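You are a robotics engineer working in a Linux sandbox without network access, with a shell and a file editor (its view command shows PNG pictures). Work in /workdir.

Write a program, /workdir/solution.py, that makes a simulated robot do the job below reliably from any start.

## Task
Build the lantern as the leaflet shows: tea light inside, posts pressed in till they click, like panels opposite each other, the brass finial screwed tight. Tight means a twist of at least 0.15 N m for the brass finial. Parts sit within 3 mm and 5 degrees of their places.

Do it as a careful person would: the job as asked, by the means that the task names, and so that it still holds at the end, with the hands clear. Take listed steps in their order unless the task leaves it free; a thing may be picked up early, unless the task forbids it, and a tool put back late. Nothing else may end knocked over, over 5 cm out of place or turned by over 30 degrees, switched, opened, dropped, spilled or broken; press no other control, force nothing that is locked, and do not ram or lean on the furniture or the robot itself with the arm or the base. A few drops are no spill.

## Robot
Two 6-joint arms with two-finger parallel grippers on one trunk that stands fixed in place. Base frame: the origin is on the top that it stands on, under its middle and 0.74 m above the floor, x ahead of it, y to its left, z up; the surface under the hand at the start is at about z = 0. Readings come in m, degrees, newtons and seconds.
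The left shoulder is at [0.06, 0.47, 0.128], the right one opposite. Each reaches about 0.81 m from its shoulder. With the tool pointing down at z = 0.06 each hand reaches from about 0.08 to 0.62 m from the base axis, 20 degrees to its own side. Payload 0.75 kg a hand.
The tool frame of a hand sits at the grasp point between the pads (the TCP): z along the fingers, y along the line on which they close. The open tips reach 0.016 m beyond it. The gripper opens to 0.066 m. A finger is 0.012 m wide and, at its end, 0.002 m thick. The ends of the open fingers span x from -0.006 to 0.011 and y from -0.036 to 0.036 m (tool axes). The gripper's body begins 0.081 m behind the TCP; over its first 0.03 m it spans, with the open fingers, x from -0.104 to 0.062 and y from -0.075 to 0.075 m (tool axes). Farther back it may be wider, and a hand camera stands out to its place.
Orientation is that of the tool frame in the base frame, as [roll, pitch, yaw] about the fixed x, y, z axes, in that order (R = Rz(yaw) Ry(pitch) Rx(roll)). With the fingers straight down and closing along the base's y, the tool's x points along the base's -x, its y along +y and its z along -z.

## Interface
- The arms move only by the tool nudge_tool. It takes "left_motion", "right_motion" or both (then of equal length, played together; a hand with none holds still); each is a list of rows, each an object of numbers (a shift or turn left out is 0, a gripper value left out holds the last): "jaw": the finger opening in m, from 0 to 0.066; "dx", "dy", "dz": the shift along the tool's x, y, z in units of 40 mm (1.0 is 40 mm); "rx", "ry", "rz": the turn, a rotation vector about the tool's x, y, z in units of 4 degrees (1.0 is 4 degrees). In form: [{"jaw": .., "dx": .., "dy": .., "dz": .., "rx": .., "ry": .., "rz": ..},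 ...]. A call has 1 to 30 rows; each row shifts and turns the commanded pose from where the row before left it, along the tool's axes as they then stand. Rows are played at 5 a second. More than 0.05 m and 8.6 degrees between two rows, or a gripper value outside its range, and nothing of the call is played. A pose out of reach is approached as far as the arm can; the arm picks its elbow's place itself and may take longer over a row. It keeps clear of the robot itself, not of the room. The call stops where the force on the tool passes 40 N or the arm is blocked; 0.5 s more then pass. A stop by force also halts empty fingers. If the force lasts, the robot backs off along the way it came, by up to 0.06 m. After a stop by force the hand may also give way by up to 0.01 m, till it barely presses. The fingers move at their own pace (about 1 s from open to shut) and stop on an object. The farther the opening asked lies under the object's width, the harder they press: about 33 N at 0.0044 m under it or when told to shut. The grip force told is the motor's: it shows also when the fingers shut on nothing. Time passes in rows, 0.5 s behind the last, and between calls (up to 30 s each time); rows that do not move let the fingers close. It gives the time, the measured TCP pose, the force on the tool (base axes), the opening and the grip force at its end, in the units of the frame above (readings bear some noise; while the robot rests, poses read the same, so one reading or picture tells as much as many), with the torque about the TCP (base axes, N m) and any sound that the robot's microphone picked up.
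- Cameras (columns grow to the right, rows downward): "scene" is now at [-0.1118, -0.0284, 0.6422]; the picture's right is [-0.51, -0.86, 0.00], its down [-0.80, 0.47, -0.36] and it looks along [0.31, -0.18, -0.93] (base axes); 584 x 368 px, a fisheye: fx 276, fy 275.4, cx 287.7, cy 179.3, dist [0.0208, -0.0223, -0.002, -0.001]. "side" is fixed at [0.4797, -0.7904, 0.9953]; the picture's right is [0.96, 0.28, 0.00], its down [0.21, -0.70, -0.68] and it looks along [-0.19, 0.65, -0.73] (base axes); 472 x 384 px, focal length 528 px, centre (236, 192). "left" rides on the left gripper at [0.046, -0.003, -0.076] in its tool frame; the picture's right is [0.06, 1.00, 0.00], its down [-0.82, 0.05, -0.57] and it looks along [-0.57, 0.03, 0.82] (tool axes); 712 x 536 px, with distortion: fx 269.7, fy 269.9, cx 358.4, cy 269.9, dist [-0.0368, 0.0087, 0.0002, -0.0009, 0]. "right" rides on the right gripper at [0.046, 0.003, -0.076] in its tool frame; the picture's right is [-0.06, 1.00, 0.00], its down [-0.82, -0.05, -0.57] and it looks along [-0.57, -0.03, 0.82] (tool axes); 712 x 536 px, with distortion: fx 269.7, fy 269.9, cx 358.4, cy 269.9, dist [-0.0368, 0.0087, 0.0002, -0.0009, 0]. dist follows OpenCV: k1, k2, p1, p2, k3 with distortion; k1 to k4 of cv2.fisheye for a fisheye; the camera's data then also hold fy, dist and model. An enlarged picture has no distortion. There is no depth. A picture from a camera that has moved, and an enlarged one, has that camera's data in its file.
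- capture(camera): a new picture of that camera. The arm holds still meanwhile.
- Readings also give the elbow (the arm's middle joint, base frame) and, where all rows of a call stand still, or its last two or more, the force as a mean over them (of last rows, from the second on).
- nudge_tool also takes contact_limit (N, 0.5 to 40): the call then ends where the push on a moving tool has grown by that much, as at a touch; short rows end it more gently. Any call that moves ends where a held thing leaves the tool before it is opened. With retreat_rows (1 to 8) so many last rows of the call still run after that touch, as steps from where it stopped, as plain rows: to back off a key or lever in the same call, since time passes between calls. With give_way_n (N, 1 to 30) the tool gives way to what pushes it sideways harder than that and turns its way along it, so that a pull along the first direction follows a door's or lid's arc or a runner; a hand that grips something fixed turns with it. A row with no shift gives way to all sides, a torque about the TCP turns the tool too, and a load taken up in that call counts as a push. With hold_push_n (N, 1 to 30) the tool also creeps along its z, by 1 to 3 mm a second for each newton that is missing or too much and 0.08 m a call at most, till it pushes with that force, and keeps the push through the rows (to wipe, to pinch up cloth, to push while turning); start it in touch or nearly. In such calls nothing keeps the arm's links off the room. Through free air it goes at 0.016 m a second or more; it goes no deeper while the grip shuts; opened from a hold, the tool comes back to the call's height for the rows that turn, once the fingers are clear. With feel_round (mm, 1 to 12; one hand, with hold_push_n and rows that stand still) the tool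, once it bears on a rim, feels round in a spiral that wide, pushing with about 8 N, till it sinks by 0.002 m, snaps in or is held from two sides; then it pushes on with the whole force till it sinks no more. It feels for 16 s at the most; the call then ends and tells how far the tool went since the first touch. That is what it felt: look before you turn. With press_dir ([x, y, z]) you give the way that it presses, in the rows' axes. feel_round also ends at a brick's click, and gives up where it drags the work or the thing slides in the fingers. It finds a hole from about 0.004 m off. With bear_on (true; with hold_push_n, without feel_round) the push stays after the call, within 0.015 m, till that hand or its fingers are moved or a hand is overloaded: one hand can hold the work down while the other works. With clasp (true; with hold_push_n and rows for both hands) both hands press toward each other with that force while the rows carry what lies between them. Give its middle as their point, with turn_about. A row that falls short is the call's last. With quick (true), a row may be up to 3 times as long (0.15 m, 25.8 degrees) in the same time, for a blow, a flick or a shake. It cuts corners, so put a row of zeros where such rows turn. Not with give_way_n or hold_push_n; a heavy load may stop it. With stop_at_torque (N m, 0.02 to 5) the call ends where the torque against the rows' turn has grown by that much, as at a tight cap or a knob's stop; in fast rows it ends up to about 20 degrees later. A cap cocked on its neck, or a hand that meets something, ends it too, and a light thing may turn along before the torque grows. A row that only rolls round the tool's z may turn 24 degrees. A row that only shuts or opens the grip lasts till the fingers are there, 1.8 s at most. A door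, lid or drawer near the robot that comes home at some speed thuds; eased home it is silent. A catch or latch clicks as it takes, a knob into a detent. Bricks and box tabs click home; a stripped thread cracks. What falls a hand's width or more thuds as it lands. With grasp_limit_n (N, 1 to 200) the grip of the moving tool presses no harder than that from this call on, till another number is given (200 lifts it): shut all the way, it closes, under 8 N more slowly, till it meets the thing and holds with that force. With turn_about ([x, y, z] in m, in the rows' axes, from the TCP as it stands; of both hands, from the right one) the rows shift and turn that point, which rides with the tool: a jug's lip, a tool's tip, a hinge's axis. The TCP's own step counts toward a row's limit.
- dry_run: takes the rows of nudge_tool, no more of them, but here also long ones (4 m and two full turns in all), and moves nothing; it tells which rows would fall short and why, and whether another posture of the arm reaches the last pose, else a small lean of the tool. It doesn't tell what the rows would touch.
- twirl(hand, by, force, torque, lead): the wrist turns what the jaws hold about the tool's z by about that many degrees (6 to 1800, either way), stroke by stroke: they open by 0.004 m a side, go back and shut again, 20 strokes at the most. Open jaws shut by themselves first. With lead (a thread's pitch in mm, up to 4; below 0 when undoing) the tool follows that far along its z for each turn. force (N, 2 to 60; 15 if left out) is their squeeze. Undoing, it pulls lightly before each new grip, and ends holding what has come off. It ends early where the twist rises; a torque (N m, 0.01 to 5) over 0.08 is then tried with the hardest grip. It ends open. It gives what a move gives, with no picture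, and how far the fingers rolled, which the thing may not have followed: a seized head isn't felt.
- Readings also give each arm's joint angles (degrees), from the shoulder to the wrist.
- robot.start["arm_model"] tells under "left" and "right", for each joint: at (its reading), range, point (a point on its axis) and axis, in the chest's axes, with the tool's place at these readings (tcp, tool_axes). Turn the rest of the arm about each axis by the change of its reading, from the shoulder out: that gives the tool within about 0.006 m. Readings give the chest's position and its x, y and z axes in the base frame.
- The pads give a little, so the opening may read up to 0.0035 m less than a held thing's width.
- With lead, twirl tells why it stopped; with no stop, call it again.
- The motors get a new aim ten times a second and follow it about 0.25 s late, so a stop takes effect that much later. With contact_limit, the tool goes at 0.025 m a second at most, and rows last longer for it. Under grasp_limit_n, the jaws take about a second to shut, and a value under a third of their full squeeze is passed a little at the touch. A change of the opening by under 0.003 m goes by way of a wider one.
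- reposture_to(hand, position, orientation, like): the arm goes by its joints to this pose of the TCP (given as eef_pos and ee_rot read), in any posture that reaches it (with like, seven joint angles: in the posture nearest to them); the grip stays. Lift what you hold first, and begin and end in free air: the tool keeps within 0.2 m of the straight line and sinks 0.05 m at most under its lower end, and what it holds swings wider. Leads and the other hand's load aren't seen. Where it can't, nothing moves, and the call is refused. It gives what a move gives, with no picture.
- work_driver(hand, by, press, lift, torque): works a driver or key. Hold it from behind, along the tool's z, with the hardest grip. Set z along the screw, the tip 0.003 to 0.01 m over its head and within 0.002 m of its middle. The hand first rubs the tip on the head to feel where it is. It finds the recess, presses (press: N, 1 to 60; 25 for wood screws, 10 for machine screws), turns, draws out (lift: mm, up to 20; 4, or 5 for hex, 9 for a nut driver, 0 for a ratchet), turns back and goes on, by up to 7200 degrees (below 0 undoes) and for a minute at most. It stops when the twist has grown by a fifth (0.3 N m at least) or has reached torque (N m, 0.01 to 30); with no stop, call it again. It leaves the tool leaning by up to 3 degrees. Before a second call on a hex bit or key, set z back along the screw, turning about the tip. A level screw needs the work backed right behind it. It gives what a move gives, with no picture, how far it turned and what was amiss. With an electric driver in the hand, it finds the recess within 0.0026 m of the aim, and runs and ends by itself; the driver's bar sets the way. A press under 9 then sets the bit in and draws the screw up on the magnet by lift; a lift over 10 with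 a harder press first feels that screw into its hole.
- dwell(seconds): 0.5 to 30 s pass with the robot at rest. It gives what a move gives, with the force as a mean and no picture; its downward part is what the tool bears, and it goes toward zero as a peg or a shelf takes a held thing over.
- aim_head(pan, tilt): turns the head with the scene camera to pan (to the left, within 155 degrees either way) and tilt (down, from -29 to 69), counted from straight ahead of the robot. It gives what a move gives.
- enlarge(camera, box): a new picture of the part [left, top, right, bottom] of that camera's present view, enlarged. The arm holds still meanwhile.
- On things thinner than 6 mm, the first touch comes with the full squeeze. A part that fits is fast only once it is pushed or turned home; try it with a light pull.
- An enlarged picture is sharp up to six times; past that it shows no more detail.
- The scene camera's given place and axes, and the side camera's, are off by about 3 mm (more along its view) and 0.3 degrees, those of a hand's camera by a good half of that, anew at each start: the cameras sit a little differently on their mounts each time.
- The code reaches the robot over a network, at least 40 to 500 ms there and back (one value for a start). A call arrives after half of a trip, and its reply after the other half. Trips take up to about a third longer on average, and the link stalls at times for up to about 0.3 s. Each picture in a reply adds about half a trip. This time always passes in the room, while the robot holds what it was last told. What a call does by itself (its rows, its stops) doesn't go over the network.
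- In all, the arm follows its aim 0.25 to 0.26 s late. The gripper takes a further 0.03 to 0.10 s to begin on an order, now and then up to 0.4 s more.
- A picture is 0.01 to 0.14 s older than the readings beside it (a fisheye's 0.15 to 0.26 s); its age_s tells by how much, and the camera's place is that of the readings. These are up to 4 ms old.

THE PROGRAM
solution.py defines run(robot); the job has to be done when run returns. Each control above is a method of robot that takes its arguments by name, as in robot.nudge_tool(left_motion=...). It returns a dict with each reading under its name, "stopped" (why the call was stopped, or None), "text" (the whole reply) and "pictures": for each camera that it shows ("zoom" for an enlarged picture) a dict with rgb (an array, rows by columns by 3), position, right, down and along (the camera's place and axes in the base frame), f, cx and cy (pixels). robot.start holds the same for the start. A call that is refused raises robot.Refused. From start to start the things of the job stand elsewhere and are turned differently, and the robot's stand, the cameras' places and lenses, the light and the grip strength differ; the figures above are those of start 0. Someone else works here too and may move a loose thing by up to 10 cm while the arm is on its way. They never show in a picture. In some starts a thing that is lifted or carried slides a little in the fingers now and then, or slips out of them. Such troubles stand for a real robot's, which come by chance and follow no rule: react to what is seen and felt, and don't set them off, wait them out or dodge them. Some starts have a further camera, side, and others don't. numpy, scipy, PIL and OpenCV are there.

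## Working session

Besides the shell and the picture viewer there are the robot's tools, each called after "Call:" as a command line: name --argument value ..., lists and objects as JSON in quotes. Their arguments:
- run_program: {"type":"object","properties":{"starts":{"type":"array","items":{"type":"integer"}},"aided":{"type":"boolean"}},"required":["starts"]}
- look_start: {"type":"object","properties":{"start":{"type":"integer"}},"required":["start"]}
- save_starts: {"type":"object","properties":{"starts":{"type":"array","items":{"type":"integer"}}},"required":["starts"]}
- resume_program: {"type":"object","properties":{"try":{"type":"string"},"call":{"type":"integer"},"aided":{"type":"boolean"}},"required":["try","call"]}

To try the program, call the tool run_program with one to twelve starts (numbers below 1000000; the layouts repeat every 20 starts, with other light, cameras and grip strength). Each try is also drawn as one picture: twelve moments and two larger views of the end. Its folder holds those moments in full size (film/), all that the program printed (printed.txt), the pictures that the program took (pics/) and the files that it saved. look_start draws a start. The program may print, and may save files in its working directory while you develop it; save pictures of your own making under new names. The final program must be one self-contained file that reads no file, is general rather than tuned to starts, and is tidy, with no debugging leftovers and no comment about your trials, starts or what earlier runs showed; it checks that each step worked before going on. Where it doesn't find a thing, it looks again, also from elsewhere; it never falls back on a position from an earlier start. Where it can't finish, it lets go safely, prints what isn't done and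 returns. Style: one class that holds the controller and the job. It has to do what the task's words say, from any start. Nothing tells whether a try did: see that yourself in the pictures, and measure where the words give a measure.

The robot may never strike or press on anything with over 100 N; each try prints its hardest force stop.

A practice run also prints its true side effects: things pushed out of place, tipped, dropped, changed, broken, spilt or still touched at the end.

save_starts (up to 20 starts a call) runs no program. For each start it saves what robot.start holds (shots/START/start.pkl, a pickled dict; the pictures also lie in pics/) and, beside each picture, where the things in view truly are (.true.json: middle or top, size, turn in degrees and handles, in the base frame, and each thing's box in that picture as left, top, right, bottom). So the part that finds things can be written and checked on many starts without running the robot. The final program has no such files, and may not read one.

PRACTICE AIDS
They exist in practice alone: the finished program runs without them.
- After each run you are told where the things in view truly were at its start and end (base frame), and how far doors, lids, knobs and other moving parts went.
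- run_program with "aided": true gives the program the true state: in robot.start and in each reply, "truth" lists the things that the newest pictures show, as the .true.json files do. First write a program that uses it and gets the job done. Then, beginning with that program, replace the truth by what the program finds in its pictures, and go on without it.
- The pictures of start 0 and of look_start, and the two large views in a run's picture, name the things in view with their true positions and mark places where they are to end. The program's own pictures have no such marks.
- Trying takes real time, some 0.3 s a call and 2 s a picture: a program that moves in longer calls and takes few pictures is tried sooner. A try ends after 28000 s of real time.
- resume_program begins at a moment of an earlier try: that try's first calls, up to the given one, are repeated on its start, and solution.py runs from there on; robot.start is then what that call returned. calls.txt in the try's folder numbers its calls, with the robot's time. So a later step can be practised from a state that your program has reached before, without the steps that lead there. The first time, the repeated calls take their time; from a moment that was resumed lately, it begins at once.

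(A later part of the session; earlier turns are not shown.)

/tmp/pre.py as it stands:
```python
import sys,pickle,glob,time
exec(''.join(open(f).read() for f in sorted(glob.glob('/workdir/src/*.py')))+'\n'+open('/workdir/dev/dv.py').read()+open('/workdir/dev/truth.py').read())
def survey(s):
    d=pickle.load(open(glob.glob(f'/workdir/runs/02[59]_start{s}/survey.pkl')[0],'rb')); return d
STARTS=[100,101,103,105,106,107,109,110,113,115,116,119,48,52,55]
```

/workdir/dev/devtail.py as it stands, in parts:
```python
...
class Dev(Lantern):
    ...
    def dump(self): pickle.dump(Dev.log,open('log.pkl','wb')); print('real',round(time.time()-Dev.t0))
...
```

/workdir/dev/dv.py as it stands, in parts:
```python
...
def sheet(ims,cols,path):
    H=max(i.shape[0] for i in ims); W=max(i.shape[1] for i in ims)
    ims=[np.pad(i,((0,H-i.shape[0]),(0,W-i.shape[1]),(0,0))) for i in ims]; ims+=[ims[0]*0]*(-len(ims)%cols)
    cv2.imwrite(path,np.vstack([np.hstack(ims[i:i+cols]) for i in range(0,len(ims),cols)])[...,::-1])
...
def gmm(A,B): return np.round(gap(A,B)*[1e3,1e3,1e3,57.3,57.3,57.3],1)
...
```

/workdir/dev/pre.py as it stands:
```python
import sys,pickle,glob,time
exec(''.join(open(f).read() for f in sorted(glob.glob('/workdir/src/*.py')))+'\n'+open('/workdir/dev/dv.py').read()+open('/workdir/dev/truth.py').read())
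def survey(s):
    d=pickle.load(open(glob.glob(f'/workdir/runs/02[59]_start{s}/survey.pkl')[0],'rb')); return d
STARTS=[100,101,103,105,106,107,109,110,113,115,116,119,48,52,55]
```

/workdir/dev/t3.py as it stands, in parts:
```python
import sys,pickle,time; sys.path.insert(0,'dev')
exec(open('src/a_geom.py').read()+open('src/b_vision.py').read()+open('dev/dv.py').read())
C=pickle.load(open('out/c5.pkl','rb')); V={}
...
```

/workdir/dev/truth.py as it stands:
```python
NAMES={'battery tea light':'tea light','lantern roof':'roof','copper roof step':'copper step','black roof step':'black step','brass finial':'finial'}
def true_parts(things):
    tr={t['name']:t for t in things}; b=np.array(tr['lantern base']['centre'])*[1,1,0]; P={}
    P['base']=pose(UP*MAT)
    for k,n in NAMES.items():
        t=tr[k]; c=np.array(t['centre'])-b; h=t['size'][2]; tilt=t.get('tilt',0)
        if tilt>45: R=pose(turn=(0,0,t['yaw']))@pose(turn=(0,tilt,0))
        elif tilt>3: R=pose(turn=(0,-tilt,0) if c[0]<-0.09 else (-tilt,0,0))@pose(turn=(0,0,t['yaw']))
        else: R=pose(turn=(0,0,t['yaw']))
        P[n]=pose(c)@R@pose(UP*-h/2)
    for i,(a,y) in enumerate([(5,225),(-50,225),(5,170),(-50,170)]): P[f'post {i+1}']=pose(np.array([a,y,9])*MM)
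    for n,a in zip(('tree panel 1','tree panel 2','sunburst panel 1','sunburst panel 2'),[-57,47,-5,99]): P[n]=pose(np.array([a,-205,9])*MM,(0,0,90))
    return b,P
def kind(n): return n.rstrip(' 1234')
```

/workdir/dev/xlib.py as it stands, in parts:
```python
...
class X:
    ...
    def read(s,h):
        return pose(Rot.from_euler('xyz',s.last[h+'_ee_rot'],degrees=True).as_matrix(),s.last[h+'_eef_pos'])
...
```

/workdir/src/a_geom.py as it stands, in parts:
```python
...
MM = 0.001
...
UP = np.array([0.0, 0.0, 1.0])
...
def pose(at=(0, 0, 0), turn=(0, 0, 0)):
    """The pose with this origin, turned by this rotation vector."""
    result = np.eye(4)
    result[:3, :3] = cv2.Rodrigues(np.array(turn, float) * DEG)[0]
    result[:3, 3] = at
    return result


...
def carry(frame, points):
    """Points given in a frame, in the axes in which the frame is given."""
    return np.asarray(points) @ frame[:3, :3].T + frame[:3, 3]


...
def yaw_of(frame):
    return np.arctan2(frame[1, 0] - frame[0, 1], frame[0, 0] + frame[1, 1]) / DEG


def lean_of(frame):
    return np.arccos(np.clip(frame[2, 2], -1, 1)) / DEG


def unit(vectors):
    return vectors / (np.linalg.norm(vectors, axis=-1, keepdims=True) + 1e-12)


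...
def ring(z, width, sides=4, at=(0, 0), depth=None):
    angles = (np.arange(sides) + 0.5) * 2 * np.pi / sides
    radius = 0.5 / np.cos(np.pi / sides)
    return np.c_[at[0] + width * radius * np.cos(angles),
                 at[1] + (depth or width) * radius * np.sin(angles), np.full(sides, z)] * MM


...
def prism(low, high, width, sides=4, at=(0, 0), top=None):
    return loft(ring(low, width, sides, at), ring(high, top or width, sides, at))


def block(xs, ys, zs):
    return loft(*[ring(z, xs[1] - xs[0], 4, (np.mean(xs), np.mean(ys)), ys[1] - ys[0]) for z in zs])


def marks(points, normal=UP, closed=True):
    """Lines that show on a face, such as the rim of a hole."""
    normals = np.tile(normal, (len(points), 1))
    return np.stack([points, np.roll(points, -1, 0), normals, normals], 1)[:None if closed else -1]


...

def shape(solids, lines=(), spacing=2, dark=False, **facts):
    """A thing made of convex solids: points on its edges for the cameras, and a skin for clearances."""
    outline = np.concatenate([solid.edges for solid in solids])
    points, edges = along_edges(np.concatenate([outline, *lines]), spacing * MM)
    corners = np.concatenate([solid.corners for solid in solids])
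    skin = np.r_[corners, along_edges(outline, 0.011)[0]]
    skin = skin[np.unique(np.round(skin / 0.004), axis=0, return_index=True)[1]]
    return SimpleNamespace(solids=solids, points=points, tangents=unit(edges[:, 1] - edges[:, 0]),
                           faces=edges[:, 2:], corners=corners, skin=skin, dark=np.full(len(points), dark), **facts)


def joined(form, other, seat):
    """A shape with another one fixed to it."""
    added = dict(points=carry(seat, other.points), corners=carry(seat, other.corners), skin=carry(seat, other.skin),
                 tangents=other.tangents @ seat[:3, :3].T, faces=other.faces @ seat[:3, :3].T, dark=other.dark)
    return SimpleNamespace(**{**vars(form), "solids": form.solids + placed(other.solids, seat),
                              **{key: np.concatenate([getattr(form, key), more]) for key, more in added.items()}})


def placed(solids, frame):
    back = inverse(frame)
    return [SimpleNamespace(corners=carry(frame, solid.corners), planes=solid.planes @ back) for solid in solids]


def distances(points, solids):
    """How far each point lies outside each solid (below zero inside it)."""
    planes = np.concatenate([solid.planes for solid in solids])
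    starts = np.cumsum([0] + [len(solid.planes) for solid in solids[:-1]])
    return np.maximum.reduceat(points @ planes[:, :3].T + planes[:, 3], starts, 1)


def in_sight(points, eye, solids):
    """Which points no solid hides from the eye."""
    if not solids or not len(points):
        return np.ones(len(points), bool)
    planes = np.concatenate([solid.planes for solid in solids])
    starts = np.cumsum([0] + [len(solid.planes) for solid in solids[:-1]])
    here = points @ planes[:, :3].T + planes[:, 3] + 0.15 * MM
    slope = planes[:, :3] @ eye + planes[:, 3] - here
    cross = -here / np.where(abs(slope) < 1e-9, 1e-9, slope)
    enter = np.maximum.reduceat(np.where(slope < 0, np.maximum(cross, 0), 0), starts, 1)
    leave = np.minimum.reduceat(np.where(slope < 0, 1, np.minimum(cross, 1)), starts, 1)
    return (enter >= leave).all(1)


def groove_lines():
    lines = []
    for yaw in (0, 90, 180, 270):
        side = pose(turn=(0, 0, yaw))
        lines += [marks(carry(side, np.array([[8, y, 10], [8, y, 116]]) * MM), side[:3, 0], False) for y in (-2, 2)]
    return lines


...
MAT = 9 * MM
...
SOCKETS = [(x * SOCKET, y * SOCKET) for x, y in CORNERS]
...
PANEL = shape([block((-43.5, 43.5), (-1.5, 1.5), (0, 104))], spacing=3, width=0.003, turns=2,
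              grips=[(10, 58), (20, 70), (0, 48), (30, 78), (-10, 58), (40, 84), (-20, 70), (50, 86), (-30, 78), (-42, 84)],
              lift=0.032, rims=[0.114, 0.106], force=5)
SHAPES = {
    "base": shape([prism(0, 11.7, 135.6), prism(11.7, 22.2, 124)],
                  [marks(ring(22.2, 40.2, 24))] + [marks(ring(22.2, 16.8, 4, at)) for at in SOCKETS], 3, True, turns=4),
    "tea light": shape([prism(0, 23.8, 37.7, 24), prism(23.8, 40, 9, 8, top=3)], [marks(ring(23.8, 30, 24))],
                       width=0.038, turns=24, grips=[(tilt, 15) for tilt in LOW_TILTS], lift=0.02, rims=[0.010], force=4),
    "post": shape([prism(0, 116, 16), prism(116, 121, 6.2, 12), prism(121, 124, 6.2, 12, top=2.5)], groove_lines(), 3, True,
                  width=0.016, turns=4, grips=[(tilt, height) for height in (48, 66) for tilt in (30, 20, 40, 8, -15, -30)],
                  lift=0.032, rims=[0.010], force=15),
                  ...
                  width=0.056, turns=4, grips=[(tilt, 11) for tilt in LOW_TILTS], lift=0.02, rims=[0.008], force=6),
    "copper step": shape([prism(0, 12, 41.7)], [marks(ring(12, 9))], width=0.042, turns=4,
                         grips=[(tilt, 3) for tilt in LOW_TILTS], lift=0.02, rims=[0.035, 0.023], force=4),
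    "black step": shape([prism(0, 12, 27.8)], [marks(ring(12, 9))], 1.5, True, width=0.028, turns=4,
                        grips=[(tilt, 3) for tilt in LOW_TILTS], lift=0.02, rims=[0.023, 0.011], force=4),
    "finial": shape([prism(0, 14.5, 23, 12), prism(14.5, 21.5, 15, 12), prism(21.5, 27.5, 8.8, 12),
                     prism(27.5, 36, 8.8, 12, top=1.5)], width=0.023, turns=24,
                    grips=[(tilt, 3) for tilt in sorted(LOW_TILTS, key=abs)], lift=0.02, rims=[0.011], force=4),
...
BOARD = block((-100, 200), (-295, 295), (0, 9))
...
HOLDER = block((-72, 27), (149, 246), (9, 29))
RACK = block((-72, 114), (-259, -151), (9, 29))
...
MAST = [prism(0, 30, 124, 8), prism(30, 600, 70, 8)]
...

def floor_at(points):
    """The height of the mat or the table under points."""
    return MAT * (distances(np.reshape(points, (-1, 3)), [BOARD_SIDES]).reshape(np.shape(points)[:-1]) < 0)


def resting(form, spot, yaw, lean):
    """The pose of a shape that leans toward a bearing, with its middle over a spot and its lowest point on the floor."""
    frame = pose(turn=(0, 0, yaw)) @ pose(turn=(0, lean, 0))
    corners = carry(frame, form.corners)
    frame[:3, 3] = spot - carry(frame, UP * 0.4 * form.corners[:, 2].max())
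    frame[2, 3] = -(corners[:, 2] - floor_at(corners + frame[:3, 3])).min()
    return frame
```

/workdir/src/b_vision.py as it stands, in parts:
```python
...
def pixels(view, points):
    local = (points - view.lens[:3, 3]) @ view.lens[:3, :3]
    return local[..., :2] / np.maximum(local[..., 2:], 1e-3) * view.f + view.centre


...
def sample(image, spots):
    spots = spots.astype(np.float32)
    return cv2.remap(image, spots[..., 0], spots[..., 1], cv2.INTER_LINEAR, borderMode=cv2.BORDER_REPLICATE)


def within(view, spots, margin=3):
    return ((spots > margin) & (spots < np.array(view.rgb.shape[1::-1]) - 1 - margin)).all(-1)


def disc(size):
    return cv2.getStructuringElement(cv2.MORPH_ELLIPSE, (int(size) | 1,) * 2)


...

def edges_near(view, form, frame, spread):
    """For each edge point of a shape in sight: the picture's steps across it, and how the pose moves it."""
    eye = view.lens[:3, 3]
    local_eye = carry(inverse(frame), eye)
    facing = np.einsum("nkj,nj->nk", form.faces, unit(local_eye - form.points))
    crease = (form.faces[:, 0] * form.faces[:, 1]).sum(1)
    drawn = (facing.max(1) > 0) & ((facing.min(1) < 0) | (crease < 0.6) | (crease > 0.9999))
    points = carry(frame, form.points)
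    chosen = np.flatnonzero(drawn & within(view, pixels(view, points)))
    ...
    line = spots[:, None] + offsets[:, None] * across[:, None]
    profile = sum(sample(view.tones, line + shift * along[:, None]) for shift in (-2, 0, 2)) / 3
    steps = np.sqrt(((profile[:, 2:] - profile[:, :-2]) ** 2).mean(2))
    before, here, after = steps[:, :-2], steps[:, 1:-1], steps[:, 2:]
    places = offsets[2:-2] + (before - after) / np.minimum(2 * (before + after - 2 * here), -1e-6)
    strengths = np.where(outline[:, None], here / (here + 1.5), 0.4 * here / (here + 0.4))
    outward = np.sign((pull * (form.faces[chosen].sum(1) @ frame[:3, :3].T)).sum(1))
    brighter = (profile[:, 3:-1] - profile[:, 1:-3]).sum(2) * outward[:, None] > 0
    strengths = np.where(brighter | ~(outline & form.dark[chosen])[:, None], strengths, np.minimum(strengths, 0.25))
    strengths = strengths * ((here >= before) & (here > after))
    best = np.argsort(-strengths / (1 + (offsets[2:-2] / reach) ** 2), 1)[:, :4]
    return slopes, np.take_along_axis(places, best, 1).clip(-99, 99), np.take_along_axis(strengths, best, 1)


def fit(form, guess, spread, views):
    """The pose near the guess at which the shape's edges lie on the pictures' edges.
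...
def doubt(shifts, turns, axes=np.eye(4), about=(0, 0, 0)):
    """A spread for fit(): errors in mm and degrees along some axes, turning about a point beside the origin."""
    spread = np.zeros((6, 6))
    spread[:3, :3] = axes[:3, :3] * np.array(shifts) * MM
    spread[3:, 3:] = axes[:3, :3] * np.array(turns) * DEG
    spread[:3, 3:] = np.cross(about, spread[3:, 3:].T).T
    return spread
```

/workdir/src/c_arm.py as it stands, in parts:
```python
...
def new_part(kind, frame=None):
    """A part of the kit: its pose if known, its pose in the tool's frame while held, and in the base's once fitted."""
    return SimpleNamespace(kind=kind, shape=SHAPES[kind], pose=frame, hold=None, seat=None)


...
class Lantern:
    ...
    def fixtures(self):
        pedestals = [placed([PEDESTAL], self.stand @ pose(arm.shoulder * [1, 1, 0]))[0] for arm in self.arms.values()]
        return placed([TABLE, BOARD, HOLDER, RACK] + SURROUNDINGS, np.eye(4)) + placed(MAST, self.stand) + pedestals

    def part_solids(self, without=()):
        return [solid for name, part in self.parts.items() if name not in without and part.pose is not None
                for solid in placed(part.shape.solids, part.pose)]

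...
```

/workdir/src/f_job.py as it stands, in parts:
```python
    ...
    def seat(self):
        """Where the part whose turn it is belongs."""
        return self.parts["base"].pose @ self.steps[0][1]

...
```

View /workdir/out/a.png

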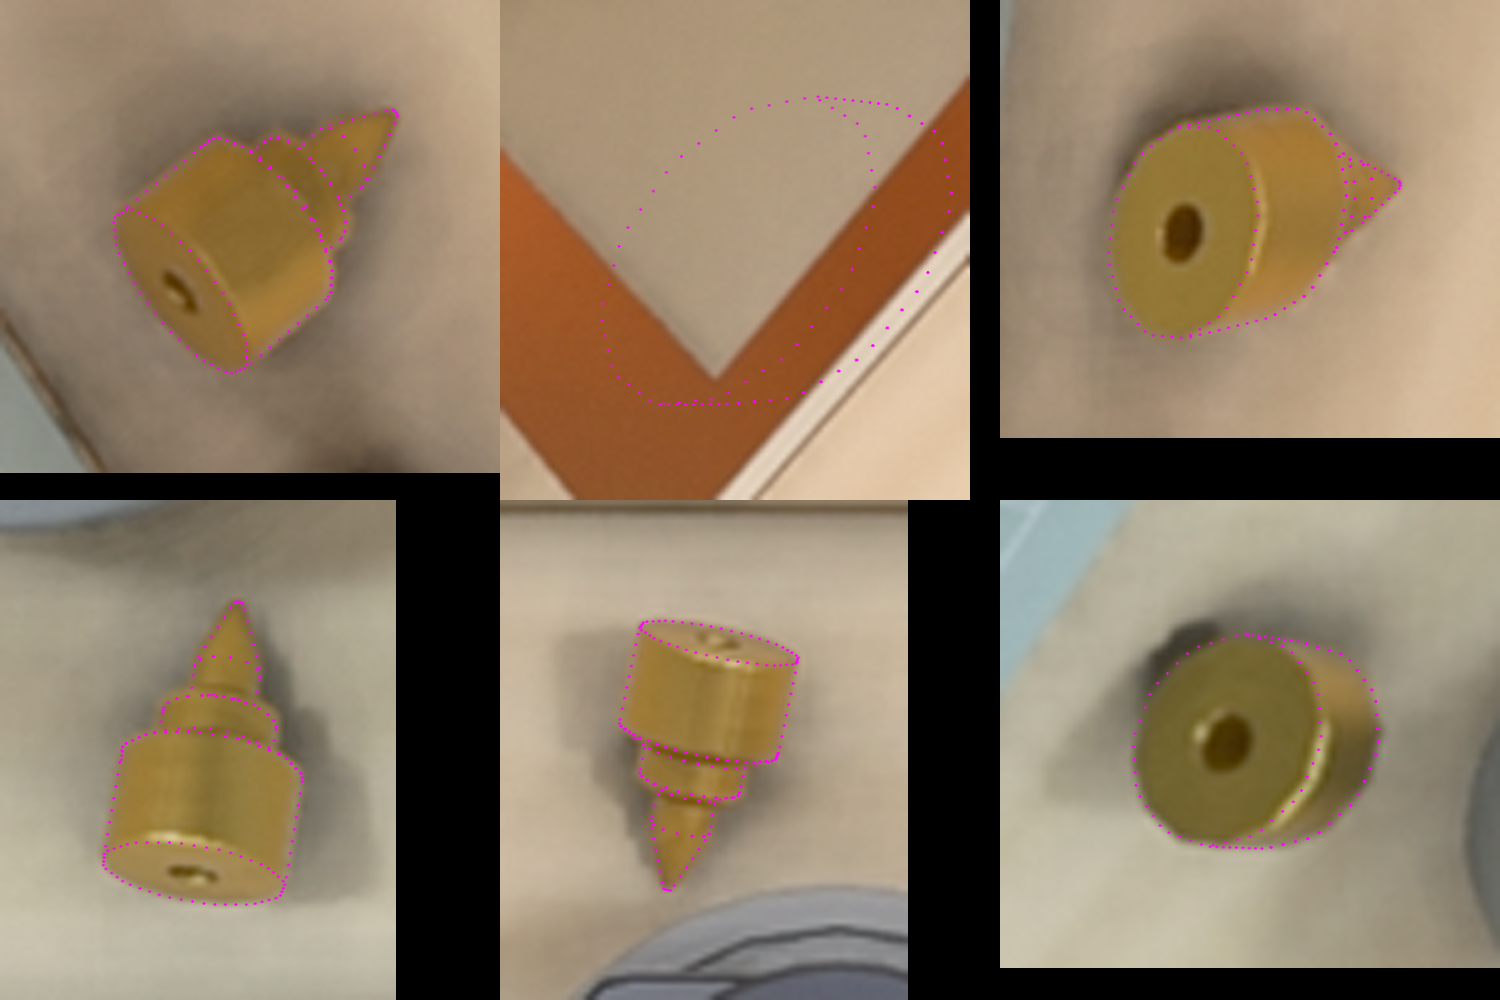

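```bash
cd /workdir; python3 - <<'E'
s=open('src/a_geom.py').read()
s=s.replace('''def block(xs, ys, zs):''','''def lathe(sides, *profile):
    """Solids stacked along a profile of heights and widths; where two meet flush, they share one edge."""
    solids = [prism(low, high, width, sides, top=top) for (low, width), (high, top) in zip(profile, profile[1:]) if high > low]
    for below, above in list(zip(solids, solids[1:]))[::-1]:
        if np.allclose(below.corners[sides:], above.corners[:sides]):
            below.edges[sides:2 * sides, 3] = above.edges[:sides, 2]
            above.edges = above.edges[sides:]
    return solids


def block(xs, ys, zs):''')
s=s.replace('''    "finial": shape([prism(0, 14.5, 23, 12), prism(14.5, 21.5, 15, 12), prism(21.5, 27.5, 8.8, 12),
                     prism(27.5, 36, 8.8, 12, top=1.5)], width=0.023, turns=24,''','''    "finial": shape(lathe(12, (0, 23), (14, 23), (16, 14.8), (20.5, 14.8), (22, 8.5), (27, 8.5), (36, 1.2)), spacing=1.5,
                    width=0.023, turns=24,''')
open('src/a_geom.py','w').write(s)
E
cat > /tmp/v.py <<'E'
exec(open('/workdir/dev/pre.py').read())
def logs(rgb): 
    l=np.log(rgb.astype(np.float32)+8); return np.stack([l.mean(-1),l[...,0]-l[...,1],l[...,1]-l[...,2]],-1)
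FIX=placed([BOARD,HOLDER,RACK],np.eye(4))
out={}; S={}
for s in STARTS:
    d=survey(s); views,P=d[:2]
    def solids(wo): return FIX+[q for n,p in P.items() if n!=wo for q in placed(SHAPES[kind(n)].solids,p)]
    for n in P:
        form=SHAPES[kind(n)]
        for v in views: v.screens=solids(n)+v.robot
        if n=='finial' and lean_of(P[n])>45:
            c=carry(P[n],UP*0.018); G=[resting(form,c,y,116) for y in range(0,360,30)]
            r=max([fit(form,g,doubt((2,2,0.5),(3,3,10),about=g[:3,:3]@UP*0.016),views) for g in G],key=lambda r:r.match)
        else: r=fit(form,P[n],doubt((1,1,0.5),(2,2,2) if lean_of(P[n])>3 else (0.3,0.3,2)),views)
        S.setdefault(kind(n),[]).append(np.r_[r.match,gmm(P[n],r.pose)]); P[n]=r.pose
    out[s]=P
    row=[]
    for v in views:
        g=np.stack(np.meshgrid(np.arange(-0.09,0.19,0.008),np.arange(-0.28,0.28,0.008),[MAT+0.0005]),-1).reshape(-1,3)
        k=within(v,pixels(v,g)); g=g[k]; g=g[in_sight(g,v.lens[:3,3],solids(None)+v.robot)]
        m=np.median(logs(sample(v.rgb,pixels(v,g)[None])[0]),0) if len(g) else np.zeros(3); row.append(np.r_[len(g),m*100])
    if s in(100,106,116): print(s); print(np.round(np.array(row).T).astype(int))
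pickle.dump(out,open('out/poses.pkl','wb'))
for k,a in S.items(): a=np.array(a); print(k,'match',a[:,0].min(),a[:,0].mean(),'mean',np.median(a[:,1:],0),'sd',a[:,1:].std(0))
E
time python3 /tmp/v.py
```

```text
100
[[1177  798  746 1072  533  794 1038  534  928  461  289  298  445]
 [ 506  509  505  507  503  505  518  507  500  505  509  495  507]
 [ -10  -10  -10   -4   -4   -4   -8   -8   -8   -8   -8   -4   -8]
 [   5    6    5   10   10    9    6    6    6    6    6   10    6]]
106
[[1148  751  762  969  501  779  892  535  854  418  260  255  273]
 [ 501  502  502  490  502  502  489  486  486  488  484  485  485]
 [  -5   -5   -6  -18  -18  -18  -19  -19  -19  -19  -20  -18  -20]
 [   5    5    4    0    0   -1   -1   -1   -1   -1   -2    0   -1]]
116
[[1210  756  777  969  551  819  994  549  862  500  289  278  192]
 [ 503  504  505  501  496  493  501  487  497  489  496  485  489]
 [ -10  -10  -10  -12  -12  -12  -17  -17  -17  -18  -17  -12  -18]
 [   3    3    2    2    2    2    0    0   -1    0   -1    3   -1]]
base match 0.3741368933762763 0.40123486571083206 mean [ 0.1  0.3  0.   0.  -0.1  0. ] sd [0.   0.05 0.17 0.04 0.04 0.04]
tea light match 0.2954227073101253 0.3577982386562507 mean [ 0.1  0.6 -0.1  0.   0.   0. ] sd [0.28 0.69 0.12 0.44 0.33 0.28]
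roof match 0.31371380445555636 0.38163484233694894 mean [ 0.3  1.1 -0.3  0.   0.1  0. ] sd [0.24 0.15 0.1  0.07 0.2  0.15]
copper step match 0.3679948815384277 0.4320726586898004 mean [ 0.7  0.3 -0.1  0.   0.   0. ] sd [0.38 0.31 0.13 0.16 0.11 0.33]
black step match 0.330630671020829 0.43223851351552833 mean [0.2 0.6 0.2 0.  0.  0. ] sd [0.39 0.59 0.18 0.22 0.05 0.5 ]
finial match 0.3028760792710349 0.3381561640714684 mean [0.4 0.  0.2 0.  0.  0.1] sd [ 7.63  4.37  0.23  0.11  0.44 37.89]
post match 0.29305997982051574 0.32112981657033673 mean [ 0.   1.  -0.2  0.   0.   0.3] sd [0.16 0.11 0.12 0.05 0.05 0.43]
tree panel match 0.33037671940325414 0.35955835215924314 mean [-0.5   0.    0.05  0.15 -0.4   0.  ] sd [0.15 0.23 0.17 0.07 0.08 0.16]
sunburst panel match 0.3078372549721903 0.3447690100205262 mean [-0.3  -0.2  -0.1   0.1  -0.3   0.25] sd [0.36 0.18 0.21 0.05 0.15 0.28]
real	2m16.791s
user	4m4.605s
sys	0m3.306s
```

```bash
cd /workdir; cat > /tmp/v.py <<'E'
exec(open('/workdir/dev/pre.py').read())
def logs(rgb): 
    l=np.log(rgb.astype(np.float32)+8); return np.stack([l.mean(-1),l[...,0]-l[...,1],l[...,1]-l[...,2]],-1)
FIX=placed([BOARD,HOLDER,RACK],np.eye(4)); PP=pickle.load(open('out/poses.pkl','rb')); C={}
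rng=np.random.default_rng(0)
for s in STARTS:
    views,_,stand=survey(s)[:3]; P=PP[s]; mat={}
    def solids(wo): return FIX+[q for n,p in P.items() if n!=wo for q in placed(SHAPES[kind(n)].solids,p)]+placed(MAST,stand)
    for v in views:
        def col(g,sol):
            g=g[within(v,pixels(v,g))]; g=g[in_sight(g,v.lens[:3,3],sol+v.robot)]
            return logs(sample(cv2.GaussianBlur(v.rgb,(0,0),1),pixels(v,g)[None])[0]) if len(g) else np.zeros((0,3))
        g=np.stack(np.meshgrid(np.arange(-0.09,0.19,0.008),np.arange(-0.28,0.28,0.008),[MAT+0.0005]),-1).reshape(-1,3)
        c=col(g,solids(None)); m=mat.setdefault(v.camera,np.median(c,0)); C.setdefault('mat',[]).append(c[::5]-m)
        g=np.stack(np.meshgrid(np.arange(-0.22,-0.105,0.008),np.arange(-0.3,0.3,0.008),[0.0005]),-1).reshape(-1,3)
        C.setdefault('table',[]).append(col(g,solids(None))[::3]-m)
        for n,p in P.items():
            so=SHAPES[kind(n)].solids[0]; w=rng.dirichlet(np.ones(len(so.corners))*0.5,40)
            pts=w@so.corners
            if 'panel' in n: pts=np.c_[np.linspace(-.04,.04,40),np.zeros(40),np.full(40,0.1005)]
            C.setdefault(kind(n),[]).append(col(carry(p,pts),solids(n))-m)
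im=np.full((700,1400,3),255,np.uint8)
cols={'mat':(0,160,0),'table':(200,170,120),'tea light':(120,120,255),'copper step':(255,90,0),'black step':(0,0,0),'roof':(90,90,90),'finial':(200,200,0),'post':(120,0,120)}
for k,a in C.items():
    a=np.concatenate(a); print(k,len(a),*[np.percentile(a[:,i],(2,10,50,90,98)) for i in range(3)])
    if k in cols:
        for l,x,y in a[rng.permutation(len(a))[:2500]]:
            cv2.circle(im,(int(100+x*500),int(600-y*400)),1,cols[k],-1); cv2.circle(im,(int(800+(x+y)*300),int(150-l*250)),1,cols[k],-1)
cv2.imwrite('out/a.png',im[...,::-1])
E
time python3 /tmp/v.py
```

```text
mat 19603 [-0.58 -0.29 -0.02  0.11  0.17] [-0.02 -0.01  0.    0.01  0.05] [-0.01 -0.01  0.    0.01  0.03]
table 23769 [-0.13 -0.    0.14  0.23  0.29] [0.2  0.21 0.22 0.23 0.23] [0.14 0.15 0.17 0.2  0.21]
base 3735 [-2.12 -1.32 -0.77 -0.11  0.07] [0.07 0.08 0.12 0.18 0.62] [-0.1  -0.1  -0.03 -0.    0.23]
tea light 2801 [-0.56 -0.27  0.21  0.41  0.46] [0.1  0.11 0.13 0.23 0.34] [-0.01 -0.    0.02  0.18  0.45]
roof 2874 [-2.19 -1.61 -1.12 -0.9  -0.68] [0.11 0.13 0.15 0.18 0.32] [-0.06 -0.04 -0.01  0.01  0.44]
copper step 2495 [-1.76 -1.05 -0.67 -0.3   0.08] [0.36 0.59 0.74 0.8  1.11] [0.22 0.42 0.59 0.67 0.71]
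black step 2427 [-2.39 -1.57 -1.07 -0.67 -0.39] [-0.    0.04  0.13  0.16  0.19] [-0.08 -0.06 -0.02  0.01  0.08]
finial 3110 [-1.18 -0.96 -0.63  0.06  0.27] [0.12 0.19 0.35 0.43 0.48] [0.32 0.44 0.78 0.99 1.2 ]
post 11537 [-2.27 -1.88 -1.2  -0.8  -0.62] [0.07 0.11 0.19 0.29 0.33] [-0.03  0.    0.11  0.26  0.33]
tree panel 5848 [-1.02 -0.82 -0.13  0.27  0.35] [0.14 0.18 0.36 0.8  0.87] [0.03 0.09 0.18 0.75 0.91]
sunburst panel 5723 [-0.72 -0.51 -0.22  0.17  0.3 ] [0.15 0.18 0.28 0.41 0.48] [0.1  0.15 0.36 0.67 0.86]
real	0m26.680s
user	0m46.122s
sys	0m3.514s
```

View /workdir/out/a.png

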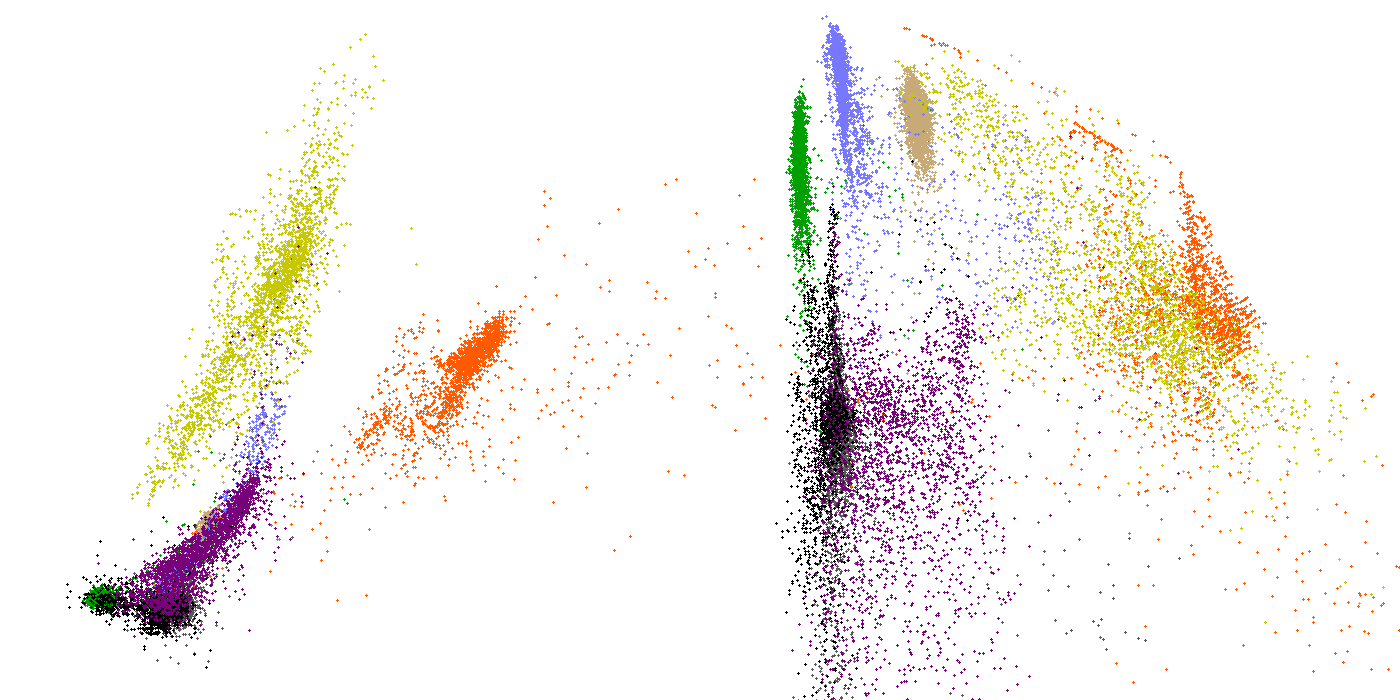

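```bash
cd /workdir; python3 - <<'E'
s=open('src/a_geom.py').read()
s=s.replace('''def shape(solids, lines=(), spacing=2, dark=False, **facts):
    """A thing made of convex solids: points on its edges for the cameras, and a skin for clearances."""''','''def shape(solids, lines=(), spacing=2, colour=None, **facts):
    """A thing made of convex solids: points on its edges and in its body for the cameras, and a skin for clearances."""''')
s=s.replace('''    return SimpleNamespace(solids=solids, points=points, tangents=unit(edges[:, 1] - edges[:, 0]),
                           faces=edges[:, 2:], corners=corners, skin=skin, dark=np.full(len(points), dark), **facts)''','''    shares = np.random.default_rng(0).dirichlet(np.full(len(solids[0].corners), 2 / len(solids[0].corners)), 60)
    return SimpleNamespace(solids=solids, points=points, tangents=unit(edges[:, 1] - edges[:, 0]), faces=edges[:, 2:],
                           corners=corners, skin=skin, body=shares @ solids[0].corners, colour=colour, **facts)''')
s=s.replace('''faces=other.faces @ seat[:3, :3].T, dark=other.dark)''','''faces=other.faces @ seat[:3, :3].T)''')
s=s.replace("for at in SOCKETS], 3, True, turns=4),","for at in SOCKETS], 3, \"black\", turns=4),")
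s=s.replace("[marks(ring(23.8, 30, 24))],\n","[marks(ring(23.8, 30, 24))], 2, \"white\",\n")
s=s.replace("groove_lines(), 3, True,","groove_lines(), 3, \"black\",")
s=s.replace("for at in SOCKETS], 3, True,","for at in SOCKETS], 3, \"black\",")
s=s.replace('[marks(ring(12, 9))], width=0.042','[marks(ring(12, 9))], 2, "copper", width=0.042')
s=s.replace('1.5, True, width=0.028','1.5, "black", width=0.028')
s=s.replace("(36, 1.2)), spacing=1.5,\n                    width=0.023, turns=24,","(36, 1.2)), (), 1.5, \"brass\",\n                    width=0.023, turns=24, lies=(116, 90),")
s=s.replace("width=0.038, turns=24,","width=0.038, turns=24, lies=(90, 140),")
s=s.replace("width=0.016, turns=4,","width=0.016, turns=4, lies=(90,),")
s=s.replace("def shape(solids, lines=(), spacing=2, colour=None, **facts):","def shape(solids, lines=(), spacing=2, colour=None, lies=(), **facts):")
s=s.replace("colour=colour, **facts)","colour=colour, lies=lies, **facts)")
i=s.index('def floor_at(points):')
s=s[:i]+'''def floor_at(points, floors=(BOARD,)):
    """The height of the table, or of the highest of some level solids on it, under points."""
    flat, heights = np.reshape(points, (-1, 3)) * [1, 1, 0], [0]
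    for solid in floors:
        top = solid.corners[:, 2].max()
        heights = np.maximum(heights, top * (distances(flat + UP * (top - 0.003), [solid])[:, 0] < 0))
    return heights.reshape(np.shape(points)[:-1])


def resting(form, spot, yaw, lean, spin=0, floors=(BOARD,)):
    """The pose of a shape that leans toward a bearing, with its body over a spot and its lowest point on the floor."""
    frame = pose(turn=(0, 0, yaw)) @ pose(turn=(0, lean, 0)) @ pose(turn=(0, 0, spin))
    frame[:2, 3] = (spot - carry(frame, form.solids[0].corners.mean(0)))[:2]
    points = carry(frame, form.points)
    frame[2, 3] = (floor_at(points, floors) - points[:, 2]).max()
    return frame
'''
open('src/a_geom.py','w').write(s)

s=open('src/b_vision.py').read()
s=s.replace('''    strengths = np.where(brighter | ~(outline & form.dark[chosen])[:, None], strengths, np.minimum(strengths, 0.25))
''','''    if form.colour == "black":
        strengths = np.where(brighter | ~outline[:, None], strengths, np.minimum(strengths, 0.25))
''')
s=s.replace('''def edges_near(''','''def log_colours(view):
    return np.log(cv2.GaussianBlur(view.rgb.astype(np.float32), (0, 0), 1) + 8)


def colour_masks(view, mat):
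    """Where the picture has each of the kit's colours, judged against the mat's."""
    logs = log_colours(view) - mat
    light, red, yellow = logs.mean(-1), logs[..., 0] - logs[..., 1], logs[..., 1] - logs[..., 2]
    masks = {"white": (light > -0.45) & (abs(red - 0.125) < 0.055) & (abs(yellow - 0.015) < 0.06),
             "black": (light < -0.55) & (abs(red - 0.19) < 0.15) & (yellow < 0.35),
             "copper": (red > 0.45) & (yellow < 1.15 * red),
             "brass": (yellow > 0.33) & (yellow > 1.4 * red)}
    return {colour: mask.astype(np.float32) for colour, mask in masks.items()}


def shown(view, points):
    """Which of some points the picture shows."""
    result = within(view, pixels(view, points))
    result[result] = in_sight(points[result], view.lens[:3, 3], view.screens)
    return result


def share_of(colour, points, views):
    """How many of the points that the pictures show have a colour, as a share; a half if too few are shown."""
    hits = np.concatenate([sample(view.colours[colour], pixels(view, points)[None])[0, shown(view, points)] for view in views])
    return hits.mean() if len(hits) >= 12 else 0.5


def likely_places(form, views, floors):
    """Spots, bearings and leans at which the shape would cover a patch of its colour, the likeliest first."""
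    cell, shapes = 0.004, [(yaw, 0) for yaw in np.arange(0, 360 / form.turns, 15)]
    shapes += [(yaw, lean) for lean in form.lies for yaw in range(0, 360, 15)]
    cells = np.stack(np.meshgrid(np.arange(-0.3, 0.25, cell), np.arange(-0.42, 0.42, cell), [0.0], indexing="ij"), -1)[:, :, 0]
    cells[..., 2] = floor_at(cells, floors) + min(0.7 * form.solids[0].corners[:, 2].max(), 0.014)
    votes, counts = np.zeros(cells.shape[:2]), 0.3
    for view in views:
        clear = cv2.erode(shown(view, cells).astype(np.float32), disc(3))
        votes, counts = votes + clear * (sample(view.colours[form.colour], pixels(view, cells)) - 0.4), counts + clear
    scores = []
    for yaw, lean in shapes:
        frame, fine = resting(form, np.zeros(3), yaw, lean), np.zeros((220, 220), np.uint8)
        for solid in form.solids:
            cv2.fillConvexPoly(fine, cv2.convexHull(np.int32(carry(frame, solid.corners)[:, 1::-1] / MM + 110.5)), 1)
        around = cv2.dilate(fine, disc(25)) - cv2.dilate(fine, disc(9))
        pattern = cv2.resize(fine / fine.sum() - 0.5 * around / around.sum(), (55, 55), interpolation=cv2.INTER_AREA)
        scores.append(cv2.filter2D(votes / counts, -1, 16 * pattern, borderType=cv2.BORDER_CONSTANT))
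    scores, places = np.array(scores), []
    while len(places) < 3 and scores.max() > 0.08:
        spot = cells[np.unravel_index(scores.argmax(), scores.shape)[1:]]
        near = np.linalg.norm((cells - spot)[..., :2], axis=-1) < 0.03
        best = scores[:, near].max(1)
        upright = sum(lean == 0 for _, lean in shapes)
        order = [*np.argsort(-best[:upright])[:2], *upright + np.argsort(-best[upright:])[:6]]
        places.append([(cells[near][scores[each, near].argmax()], *shapes[each]) for each in order])
        scores[:, near] = 0
    return places


def edges_near(''')
open('src/b_vision.py','w').write(s)
E
grep -n "resting\|floor_at" src/*.py dev/p1.py | grep -v "^src/a_geom"
cat > /tmp/v.py <<'E'
exec(open('/workdir/dev/pre.py').read())
PP=pickle.load(open('out/poses.pkl','rb'))
for s in STARTS:
    views,_,stand=survey(s)[:3]; P=PP[s]; views=views[:9]
    x=Lantern(SimpleNamespace(start=pickle.load(open(f'shots/{s%20}/start.pkl','rb')))); x.stand=stand
    x.parts={n:new_part(kind(n),p if n[-1].isdigit() or n=='base' else None) for n,p in P.items()}; mat={}
    for v in views:
        v.screens=x.fixtures()+x.part_solids()+v.robot
        g=np.stack(np.meshgrid(np.arange(-0.09,0.19,0.008),np.arange(-0.28,0.28,0.008),[MAT+0.0005]),-1).reshape(-1,3)
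        m=mat.setdefault(v.camera,np.median(sample(log_colours(v),pixels(v,g[shown(v,g)])[None])[0],0)); v.colours=colour_masks(v,m)
    row=[]
    for n in ('roof','tea light','copper step','black step','finial'):
        for v in views: v.screens=x.fixtures()+x.part_solids()+v.robot
        t=time.time(); L=likely_places(SHAPES[n],views,[BOARD]); c=carry(P[n],SHAPES[n].solids[0].corners.mean(0))
        row.append(f"{n[:3]} {[int(np.linalg.norm((l[0][0]-c)[:2])*1000) for l in L]} {int((L[0][0][1]-yaw_of(P[n])+45)%90-45) if L and SHAPES[n].turns==4 else ''}")
        x.parts[n].pose=P[n]
    print(s,' | '.join(row),round(time.time()-t,1),[np.round([share_of(c,carry(P[n],PANEL.body),[SimpleNamespace(**{**vars(v),'screens':x.part_solids([n])+v.robot}) for v in views]) for c in('copper','brass')],2).tolist() for n in P if 'panel' in n])
E
time python3 /tmp/v.py
```

```text
src/b_vision.py:211:    cells[..., 2] = floor_at(cells, floors) + min(0.7 * form.solids[0].corners[:, 2].max(), 0.014)
src/b_vision.py:218:        frame, fine = resting(form, np.zeros(3), yaw, lean), np.zeros((220, 220), np.uint8)
src/d_plan.py:13:            waist[2] = max(waist[2], floor_at(waist) + 0.0125)
src/d_plan.py:97:        spots[:, 2] = floor_at(spots)
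src/d_plan.py:116:            goals = [resting(part.shape, spot, yaw, lean) for yaw in range(0, 360, 30)]
src/d_plan.py:121:                after = plan.goal if lean > LYING else resting(part.shape, spot, yaw_of(plan.goal), 0)
dev/p1.py:16:    x.parts[n].pose=p.goal if lean_of(p.goal)>LYING else resting(x.parts[n].shape,p.goal[:3,3],yaw_of(p.goal),0); return True
100 roo [1, 31, 33] -1 | tea [4, 449, 56]  | cop [2, 252, 241] 2 | bla [1, 330, 329] 6 | fin [1, 389, 298]  4.8 [[0.28999999165534973, 0.0], [0.20000000298023224, 0.0], [0.0, 0.10000000149011612], [0.0, 0.03999999910593033]]
101 roo [4, 26, 34] -5 | tea [1, 161, 163]  | cop [1, 180, 155] 0 | bla [73, 108, 109] -15 | fin [1, 59, 213]  4.7 [[0.28999999165534973, 0.0], [0.25999999046325684, 0.0], [0.0, 0.05999999865889549], [0.0, 0.05999999865889549]]
103 roo [0, 32, 32] -8 | tea [2, 180, 237]  | cop [1, 82, 276] -1 | bla [408, 326, 2] 3 | fin [4, 95, 255]  4.8 [[0.27000001072883606, 0.0], [0.20999999344348907, 0.0], [0.0, 0.14000000059604645], [0.0, 0.05999999865889549]]
105 roo [2, 31, 30] -3 | tea [0, 273, 397]  | cop [1, 277, 310] 0 | bla [0, 244, 229] -9 | fin [2, 305, 170]  5.2 [[0.2199999988079071, 0.0], [0.25999999046325684, 0.0], [0.0, 0.10999999940395355], [0.0, 0.05000000074505806]]
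106 roo [1, 28, 30] -1 | tea [5, 347, 328]  | cop [1, 281, 222] -5 | bla [394, 329, 373] 27 | fin [13, 236, 22]  5.2 [[0.28999999165534973, 0.0], [0.23000000417232513, 0.0], [0.0, 0.07999999821186066], [0.0, 0.05000000074505806]]
107 roo [3, 29, 29] -3 | tea [3, 368, 216]  | cop [2, 253, 162] -7 | bla [1, 294, 198] -8 | fin [4, 266, 300]  4.7 [[0.30000001192092896, 0.0], [0.17000000178813934, 0.0], [0.0, 0.03999999910593033], [0.0, 0.029999999329447746]]
109 roo [2, 30, 33] 0 | tea [3, 335, 68]  | cop [1, 319, 230] 0 | bla [4, 214, 246] -20 | fin [1, 32, 590]  4.8 [[0.27000001072883606, 0.0], [0.1899999976158142, 0.0], [0.0, 0.07000000029802322], [0.0, 0.029999999329447746]]
110 roo [1, 33, 31] -5 | tea [3, 380, 365]  | cop [2, 289, 271] 3 | bla [1, 579, 524] 3 | fin [0, 231, 207]  4.7 [[0.2800000011920929, 0.0], [0.20000000298023224, 0.0], [0.0, 0.11999999731779099], [0.0, 0.029999999329447746]]
113 roo [2, 29, 31] -3 | tea [1, 303, 326]  | cop [0, 317, 90] 0 | bla [300, 4, 341] -40 | fin [1, 217, 181]  4.9 [[0.25, 0.0], [0.17000000178813934, 0.0], [0.0, 0.10000000149011612], [0.0, 0.029999999329447746]]
115 roo [4, 28, 29] -3 | tea [1, 567, 386]  | cop [2, 391, 124] -1 | bla [166, 3, 138] -10 | fin [1, 188, 144]  4.8 [[0.23999999463558197, 0.0], [0.17000000178813934, 0.0], [0.0, 0.14000000059604645], [0.0, 0.05000000074505806]]
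116 roo [2, 31, 30] -3 | tea [2, 239, 28]  | cop [2, 62, 278] 7 | bla [1, 78, 191] -8 | fin [1, 337, 374]  4.7 [[0.25, 0.0], [0.25, 0.0], [0.0, 0.11999999731779099], [0.0, 0.029999999329447746]]
119 roo [2, 31, 32] -3 | tea [0, 244, 342]  | cop [1, 228, 175] 0 | bla [1, 371, 369] -5 | fin [3, 174, 226]  5.0 [[0.2199999988079071, 0.0], [0.1899999976158142, 0.0], [0.0, 0.12999999523162842], [0.0, 0.029999999329447746]]
48 roo [2, 31, 30] -3 | tea [0, 155, 325]  | cop [0, 280, 32] 6 | bla [1, 130, 89] -10 | fin [1, 232, 145]  4.7 [[0.23999999463558197, 0.0], [0.23000000417232513, 0.0], [0.009999999776482582, 0.07999999821186066], [0.0, 0.019999999552965164]]
52 roo [2, 31, 29] -3 | tea [1, 419, 267]  | cop [1, 288, 443] -7 | bla [2, 270, 226] -1 | fin [2, 173, 110]  5.2 [[0.33000001311302185, 0.0], [0.25999999046325684, 0.0], [0.0, 0.05999999865889549], [0.0, 0.029999999329447746]]
55 roo [3, 29, 29] -3 | tea [1, 561, 489]  | cop [2, 388, 192] -1 | bla [166, 2, 135] -9 | fin [1, 188, 466]  5.1 [[0.27000001072883606, 0.0], [0.18000000715255737, 0.0], [0.0, 0.1899999976158142], [0.0, 0.05000000074505806]]
real	5m55.873s
user	5m41.618s
sys	1m44.914s
```

```bash
cd /workdir; python3 - <<'E'
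s=open('src/a_geom.py').read()
s=s.replace('''    if not solids or not len(points):
        return np.ones(len(points), bool)
    planes = np.concatenate([solid.planes for solid in solids])
    starts = np.cumsum([0] + [len(solid.planes) for solid in solids[:-1]])
    here = points @ planes[:, :3].T + planes[:, 3] + 0.15 * MM
    slope = planes[:, :3] @ eye + planes[:, 3] - here
    cross = -here / np.where(abs(slope) < 1e-9, 1e-9, slope)
    enter = np.maximum.reduceat(np.where(slope < 0, np.maximum(cross, 0), 0), starts, 1)
    leave = np.minimum.reduceat(np.where(slope < 0, 1, np.minimum(cross, 1)), starts, 1)
    return (enter >= leave).all(1)
''','''    result, ways = np.ones(len(points), bool), unit(points - eye)
    for solid in solids:
        middle = solid.corners.mean(0)
        size, far = np.linalg.norm(solid.corners - middle, axis=1).max(), np.linalg.norm(middle - eye)
        chosen = np.flatnonzero(result & (far <= size or ways @ (middle - eye) > np.sqrt(far ** 2 - size ** 2)))
        if len(chosen):
            here = solid.planes[:, :3] @ points[chosen].T + solid.planes[:, 3:] + 0.15 * MM
            slope = solid.planes[:, :3] @ eye[:, None] + solid.planes[:, 3:] - here
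            cross = -here / np.where(abs(slope) < 1e-9, 1e-9, slope)
            result[chosen] = (cross * (slope < 0)).max(0).clip(0) >= np.where(slope < 0, 1, cross).min(0).clip(None, 1)
    return result
''')
open('src/a_geom.py','w').write(s)
s=open('src/b_vision.py').read()
s=s.replace('''        pattern = cv2.resize(fine / fine.sum() - 0.5 * around / around.sum(), (55, 55), interpolation=cv2.INTER_AREA)
        scores.append(cv2.filter2D(votes / counts, -1, 16 * pattern, borderType=cv2.BORDER_CONSTANT))
''','''        inside, around = [cv2.resize(16.0 * mask / mask.sum(), (55, 55), interpolation=cv2.INTER_AREA) for mask in (fine, around)]
        scores.append(cv2.filter2D(votes / counts, -1, inside) - cv2.filter2D(votes.clip(0) / counts, -1, around))
''')
s=s.replace("    scores, places = np.array(scores), []\n","    scores, places = np.array(scores), []\n    globals()['EV']=votes/counts; globals()['SC']=scores.copy()\n")
open('src/b_vision.py','w').write(s)
E
cat >> dev/pre.py <<'E'
def world(s,nv=9):
    views,_,stand=survey(s)[:3]; P=pickle.load(open('/workdir/out/poses.pkl','rb'))[s]; views=views[:nv]
    x=Lantern(SimpleNamespace(start=pickle.load(open(f'/workdir/shots/{s%20}/start.pkl','rb')))); x.stand=stand; x.note=lambda *a: print('   ',*a)
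    x.parts={n:new_part(kind(n),p if n[-1].isdigit() or n=='base' else None) for n,p in P.items()}; mat={}
    for v in views:
        v.screens=x.fixtures()+x.part_solids()+v.robot
        g=np.stack(np.meshgrid(np.arange(-0.09,0.19,0.008),np.arange(-0.28,0.28,0.008),[MAT+0.0005]),-1).reshape(-1,3)
        m=mat.setdefault(v.camera,np.median(sample(log_colours(v),pixels(v,g[shown(v,g)])[None])[0],0)); v.colours=colour_masks(v,m)
    return x,views,P
E
cat > /tmp/v.py <<'E'
exec(open('/workdir/dev/pre.py').read())
ims=[]
for s in (101,106,103):
    x,views,P=world(s); row=[]
    for n in ('roof','tea light','copper step','black step','finial'):
        for v in views: v.screens=x.fixtures()+x.part_solids()+v.robot
        t=time.time(); L=likely_places(SHAPES[n],views,[BOARD]); c=carry(P[n],SHAPES[n].solids[0].corners.mean(0))
        row.append(f"{n[:3]} {[int(np.linalg.norm((l[0][0]-c)[:2])*1000) for l in L]} {SC.max():.2f} {time.time()-t:.1f}s")
        x.parts[n].pose=P[n]; ims.append(cv2.resize(np.repeat(((EV[::-1,::-1]+0.4)*255).astype(np.uint8)[...,None],3,2),None,fx=2.5,fy=2.5,interpolation=0))
    print(s,' | '.join(row))
sheet([ims[i+5*j] for i in range(5) for j in range(3)],3,'out/a.png')
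E
export OMP_NUM_THREADS=1; time python3 /tmp/v.py
```

```text
101 roo [2, 34, 29] 0.43 0.4s | tea [1] 0.45 0.9s | cop [1] 0.52 0.4s | bla [151, 112, 146] 0.37 0.4s | fin [1] 0.44 0.8s
106 roo [1, 28, 30] 0.48 0.4s | tea [3] 0.41 0.8s | cop [2] 0.51 0.4s | bla [393, 367, 332] 0.34 0.4s | fin [13] 0.27 0.8s
103 roo [0, 32, 32] 0.42 0.4s | tea [2] 0.40 1.0s | cop [1] 0.51 0.4s | bla [2, 318, 326] 0.40 0.4s | fin [1] 0.46 0.8s
real	0m11.854s
user	0m11.150s
sys	0m0.604s
```

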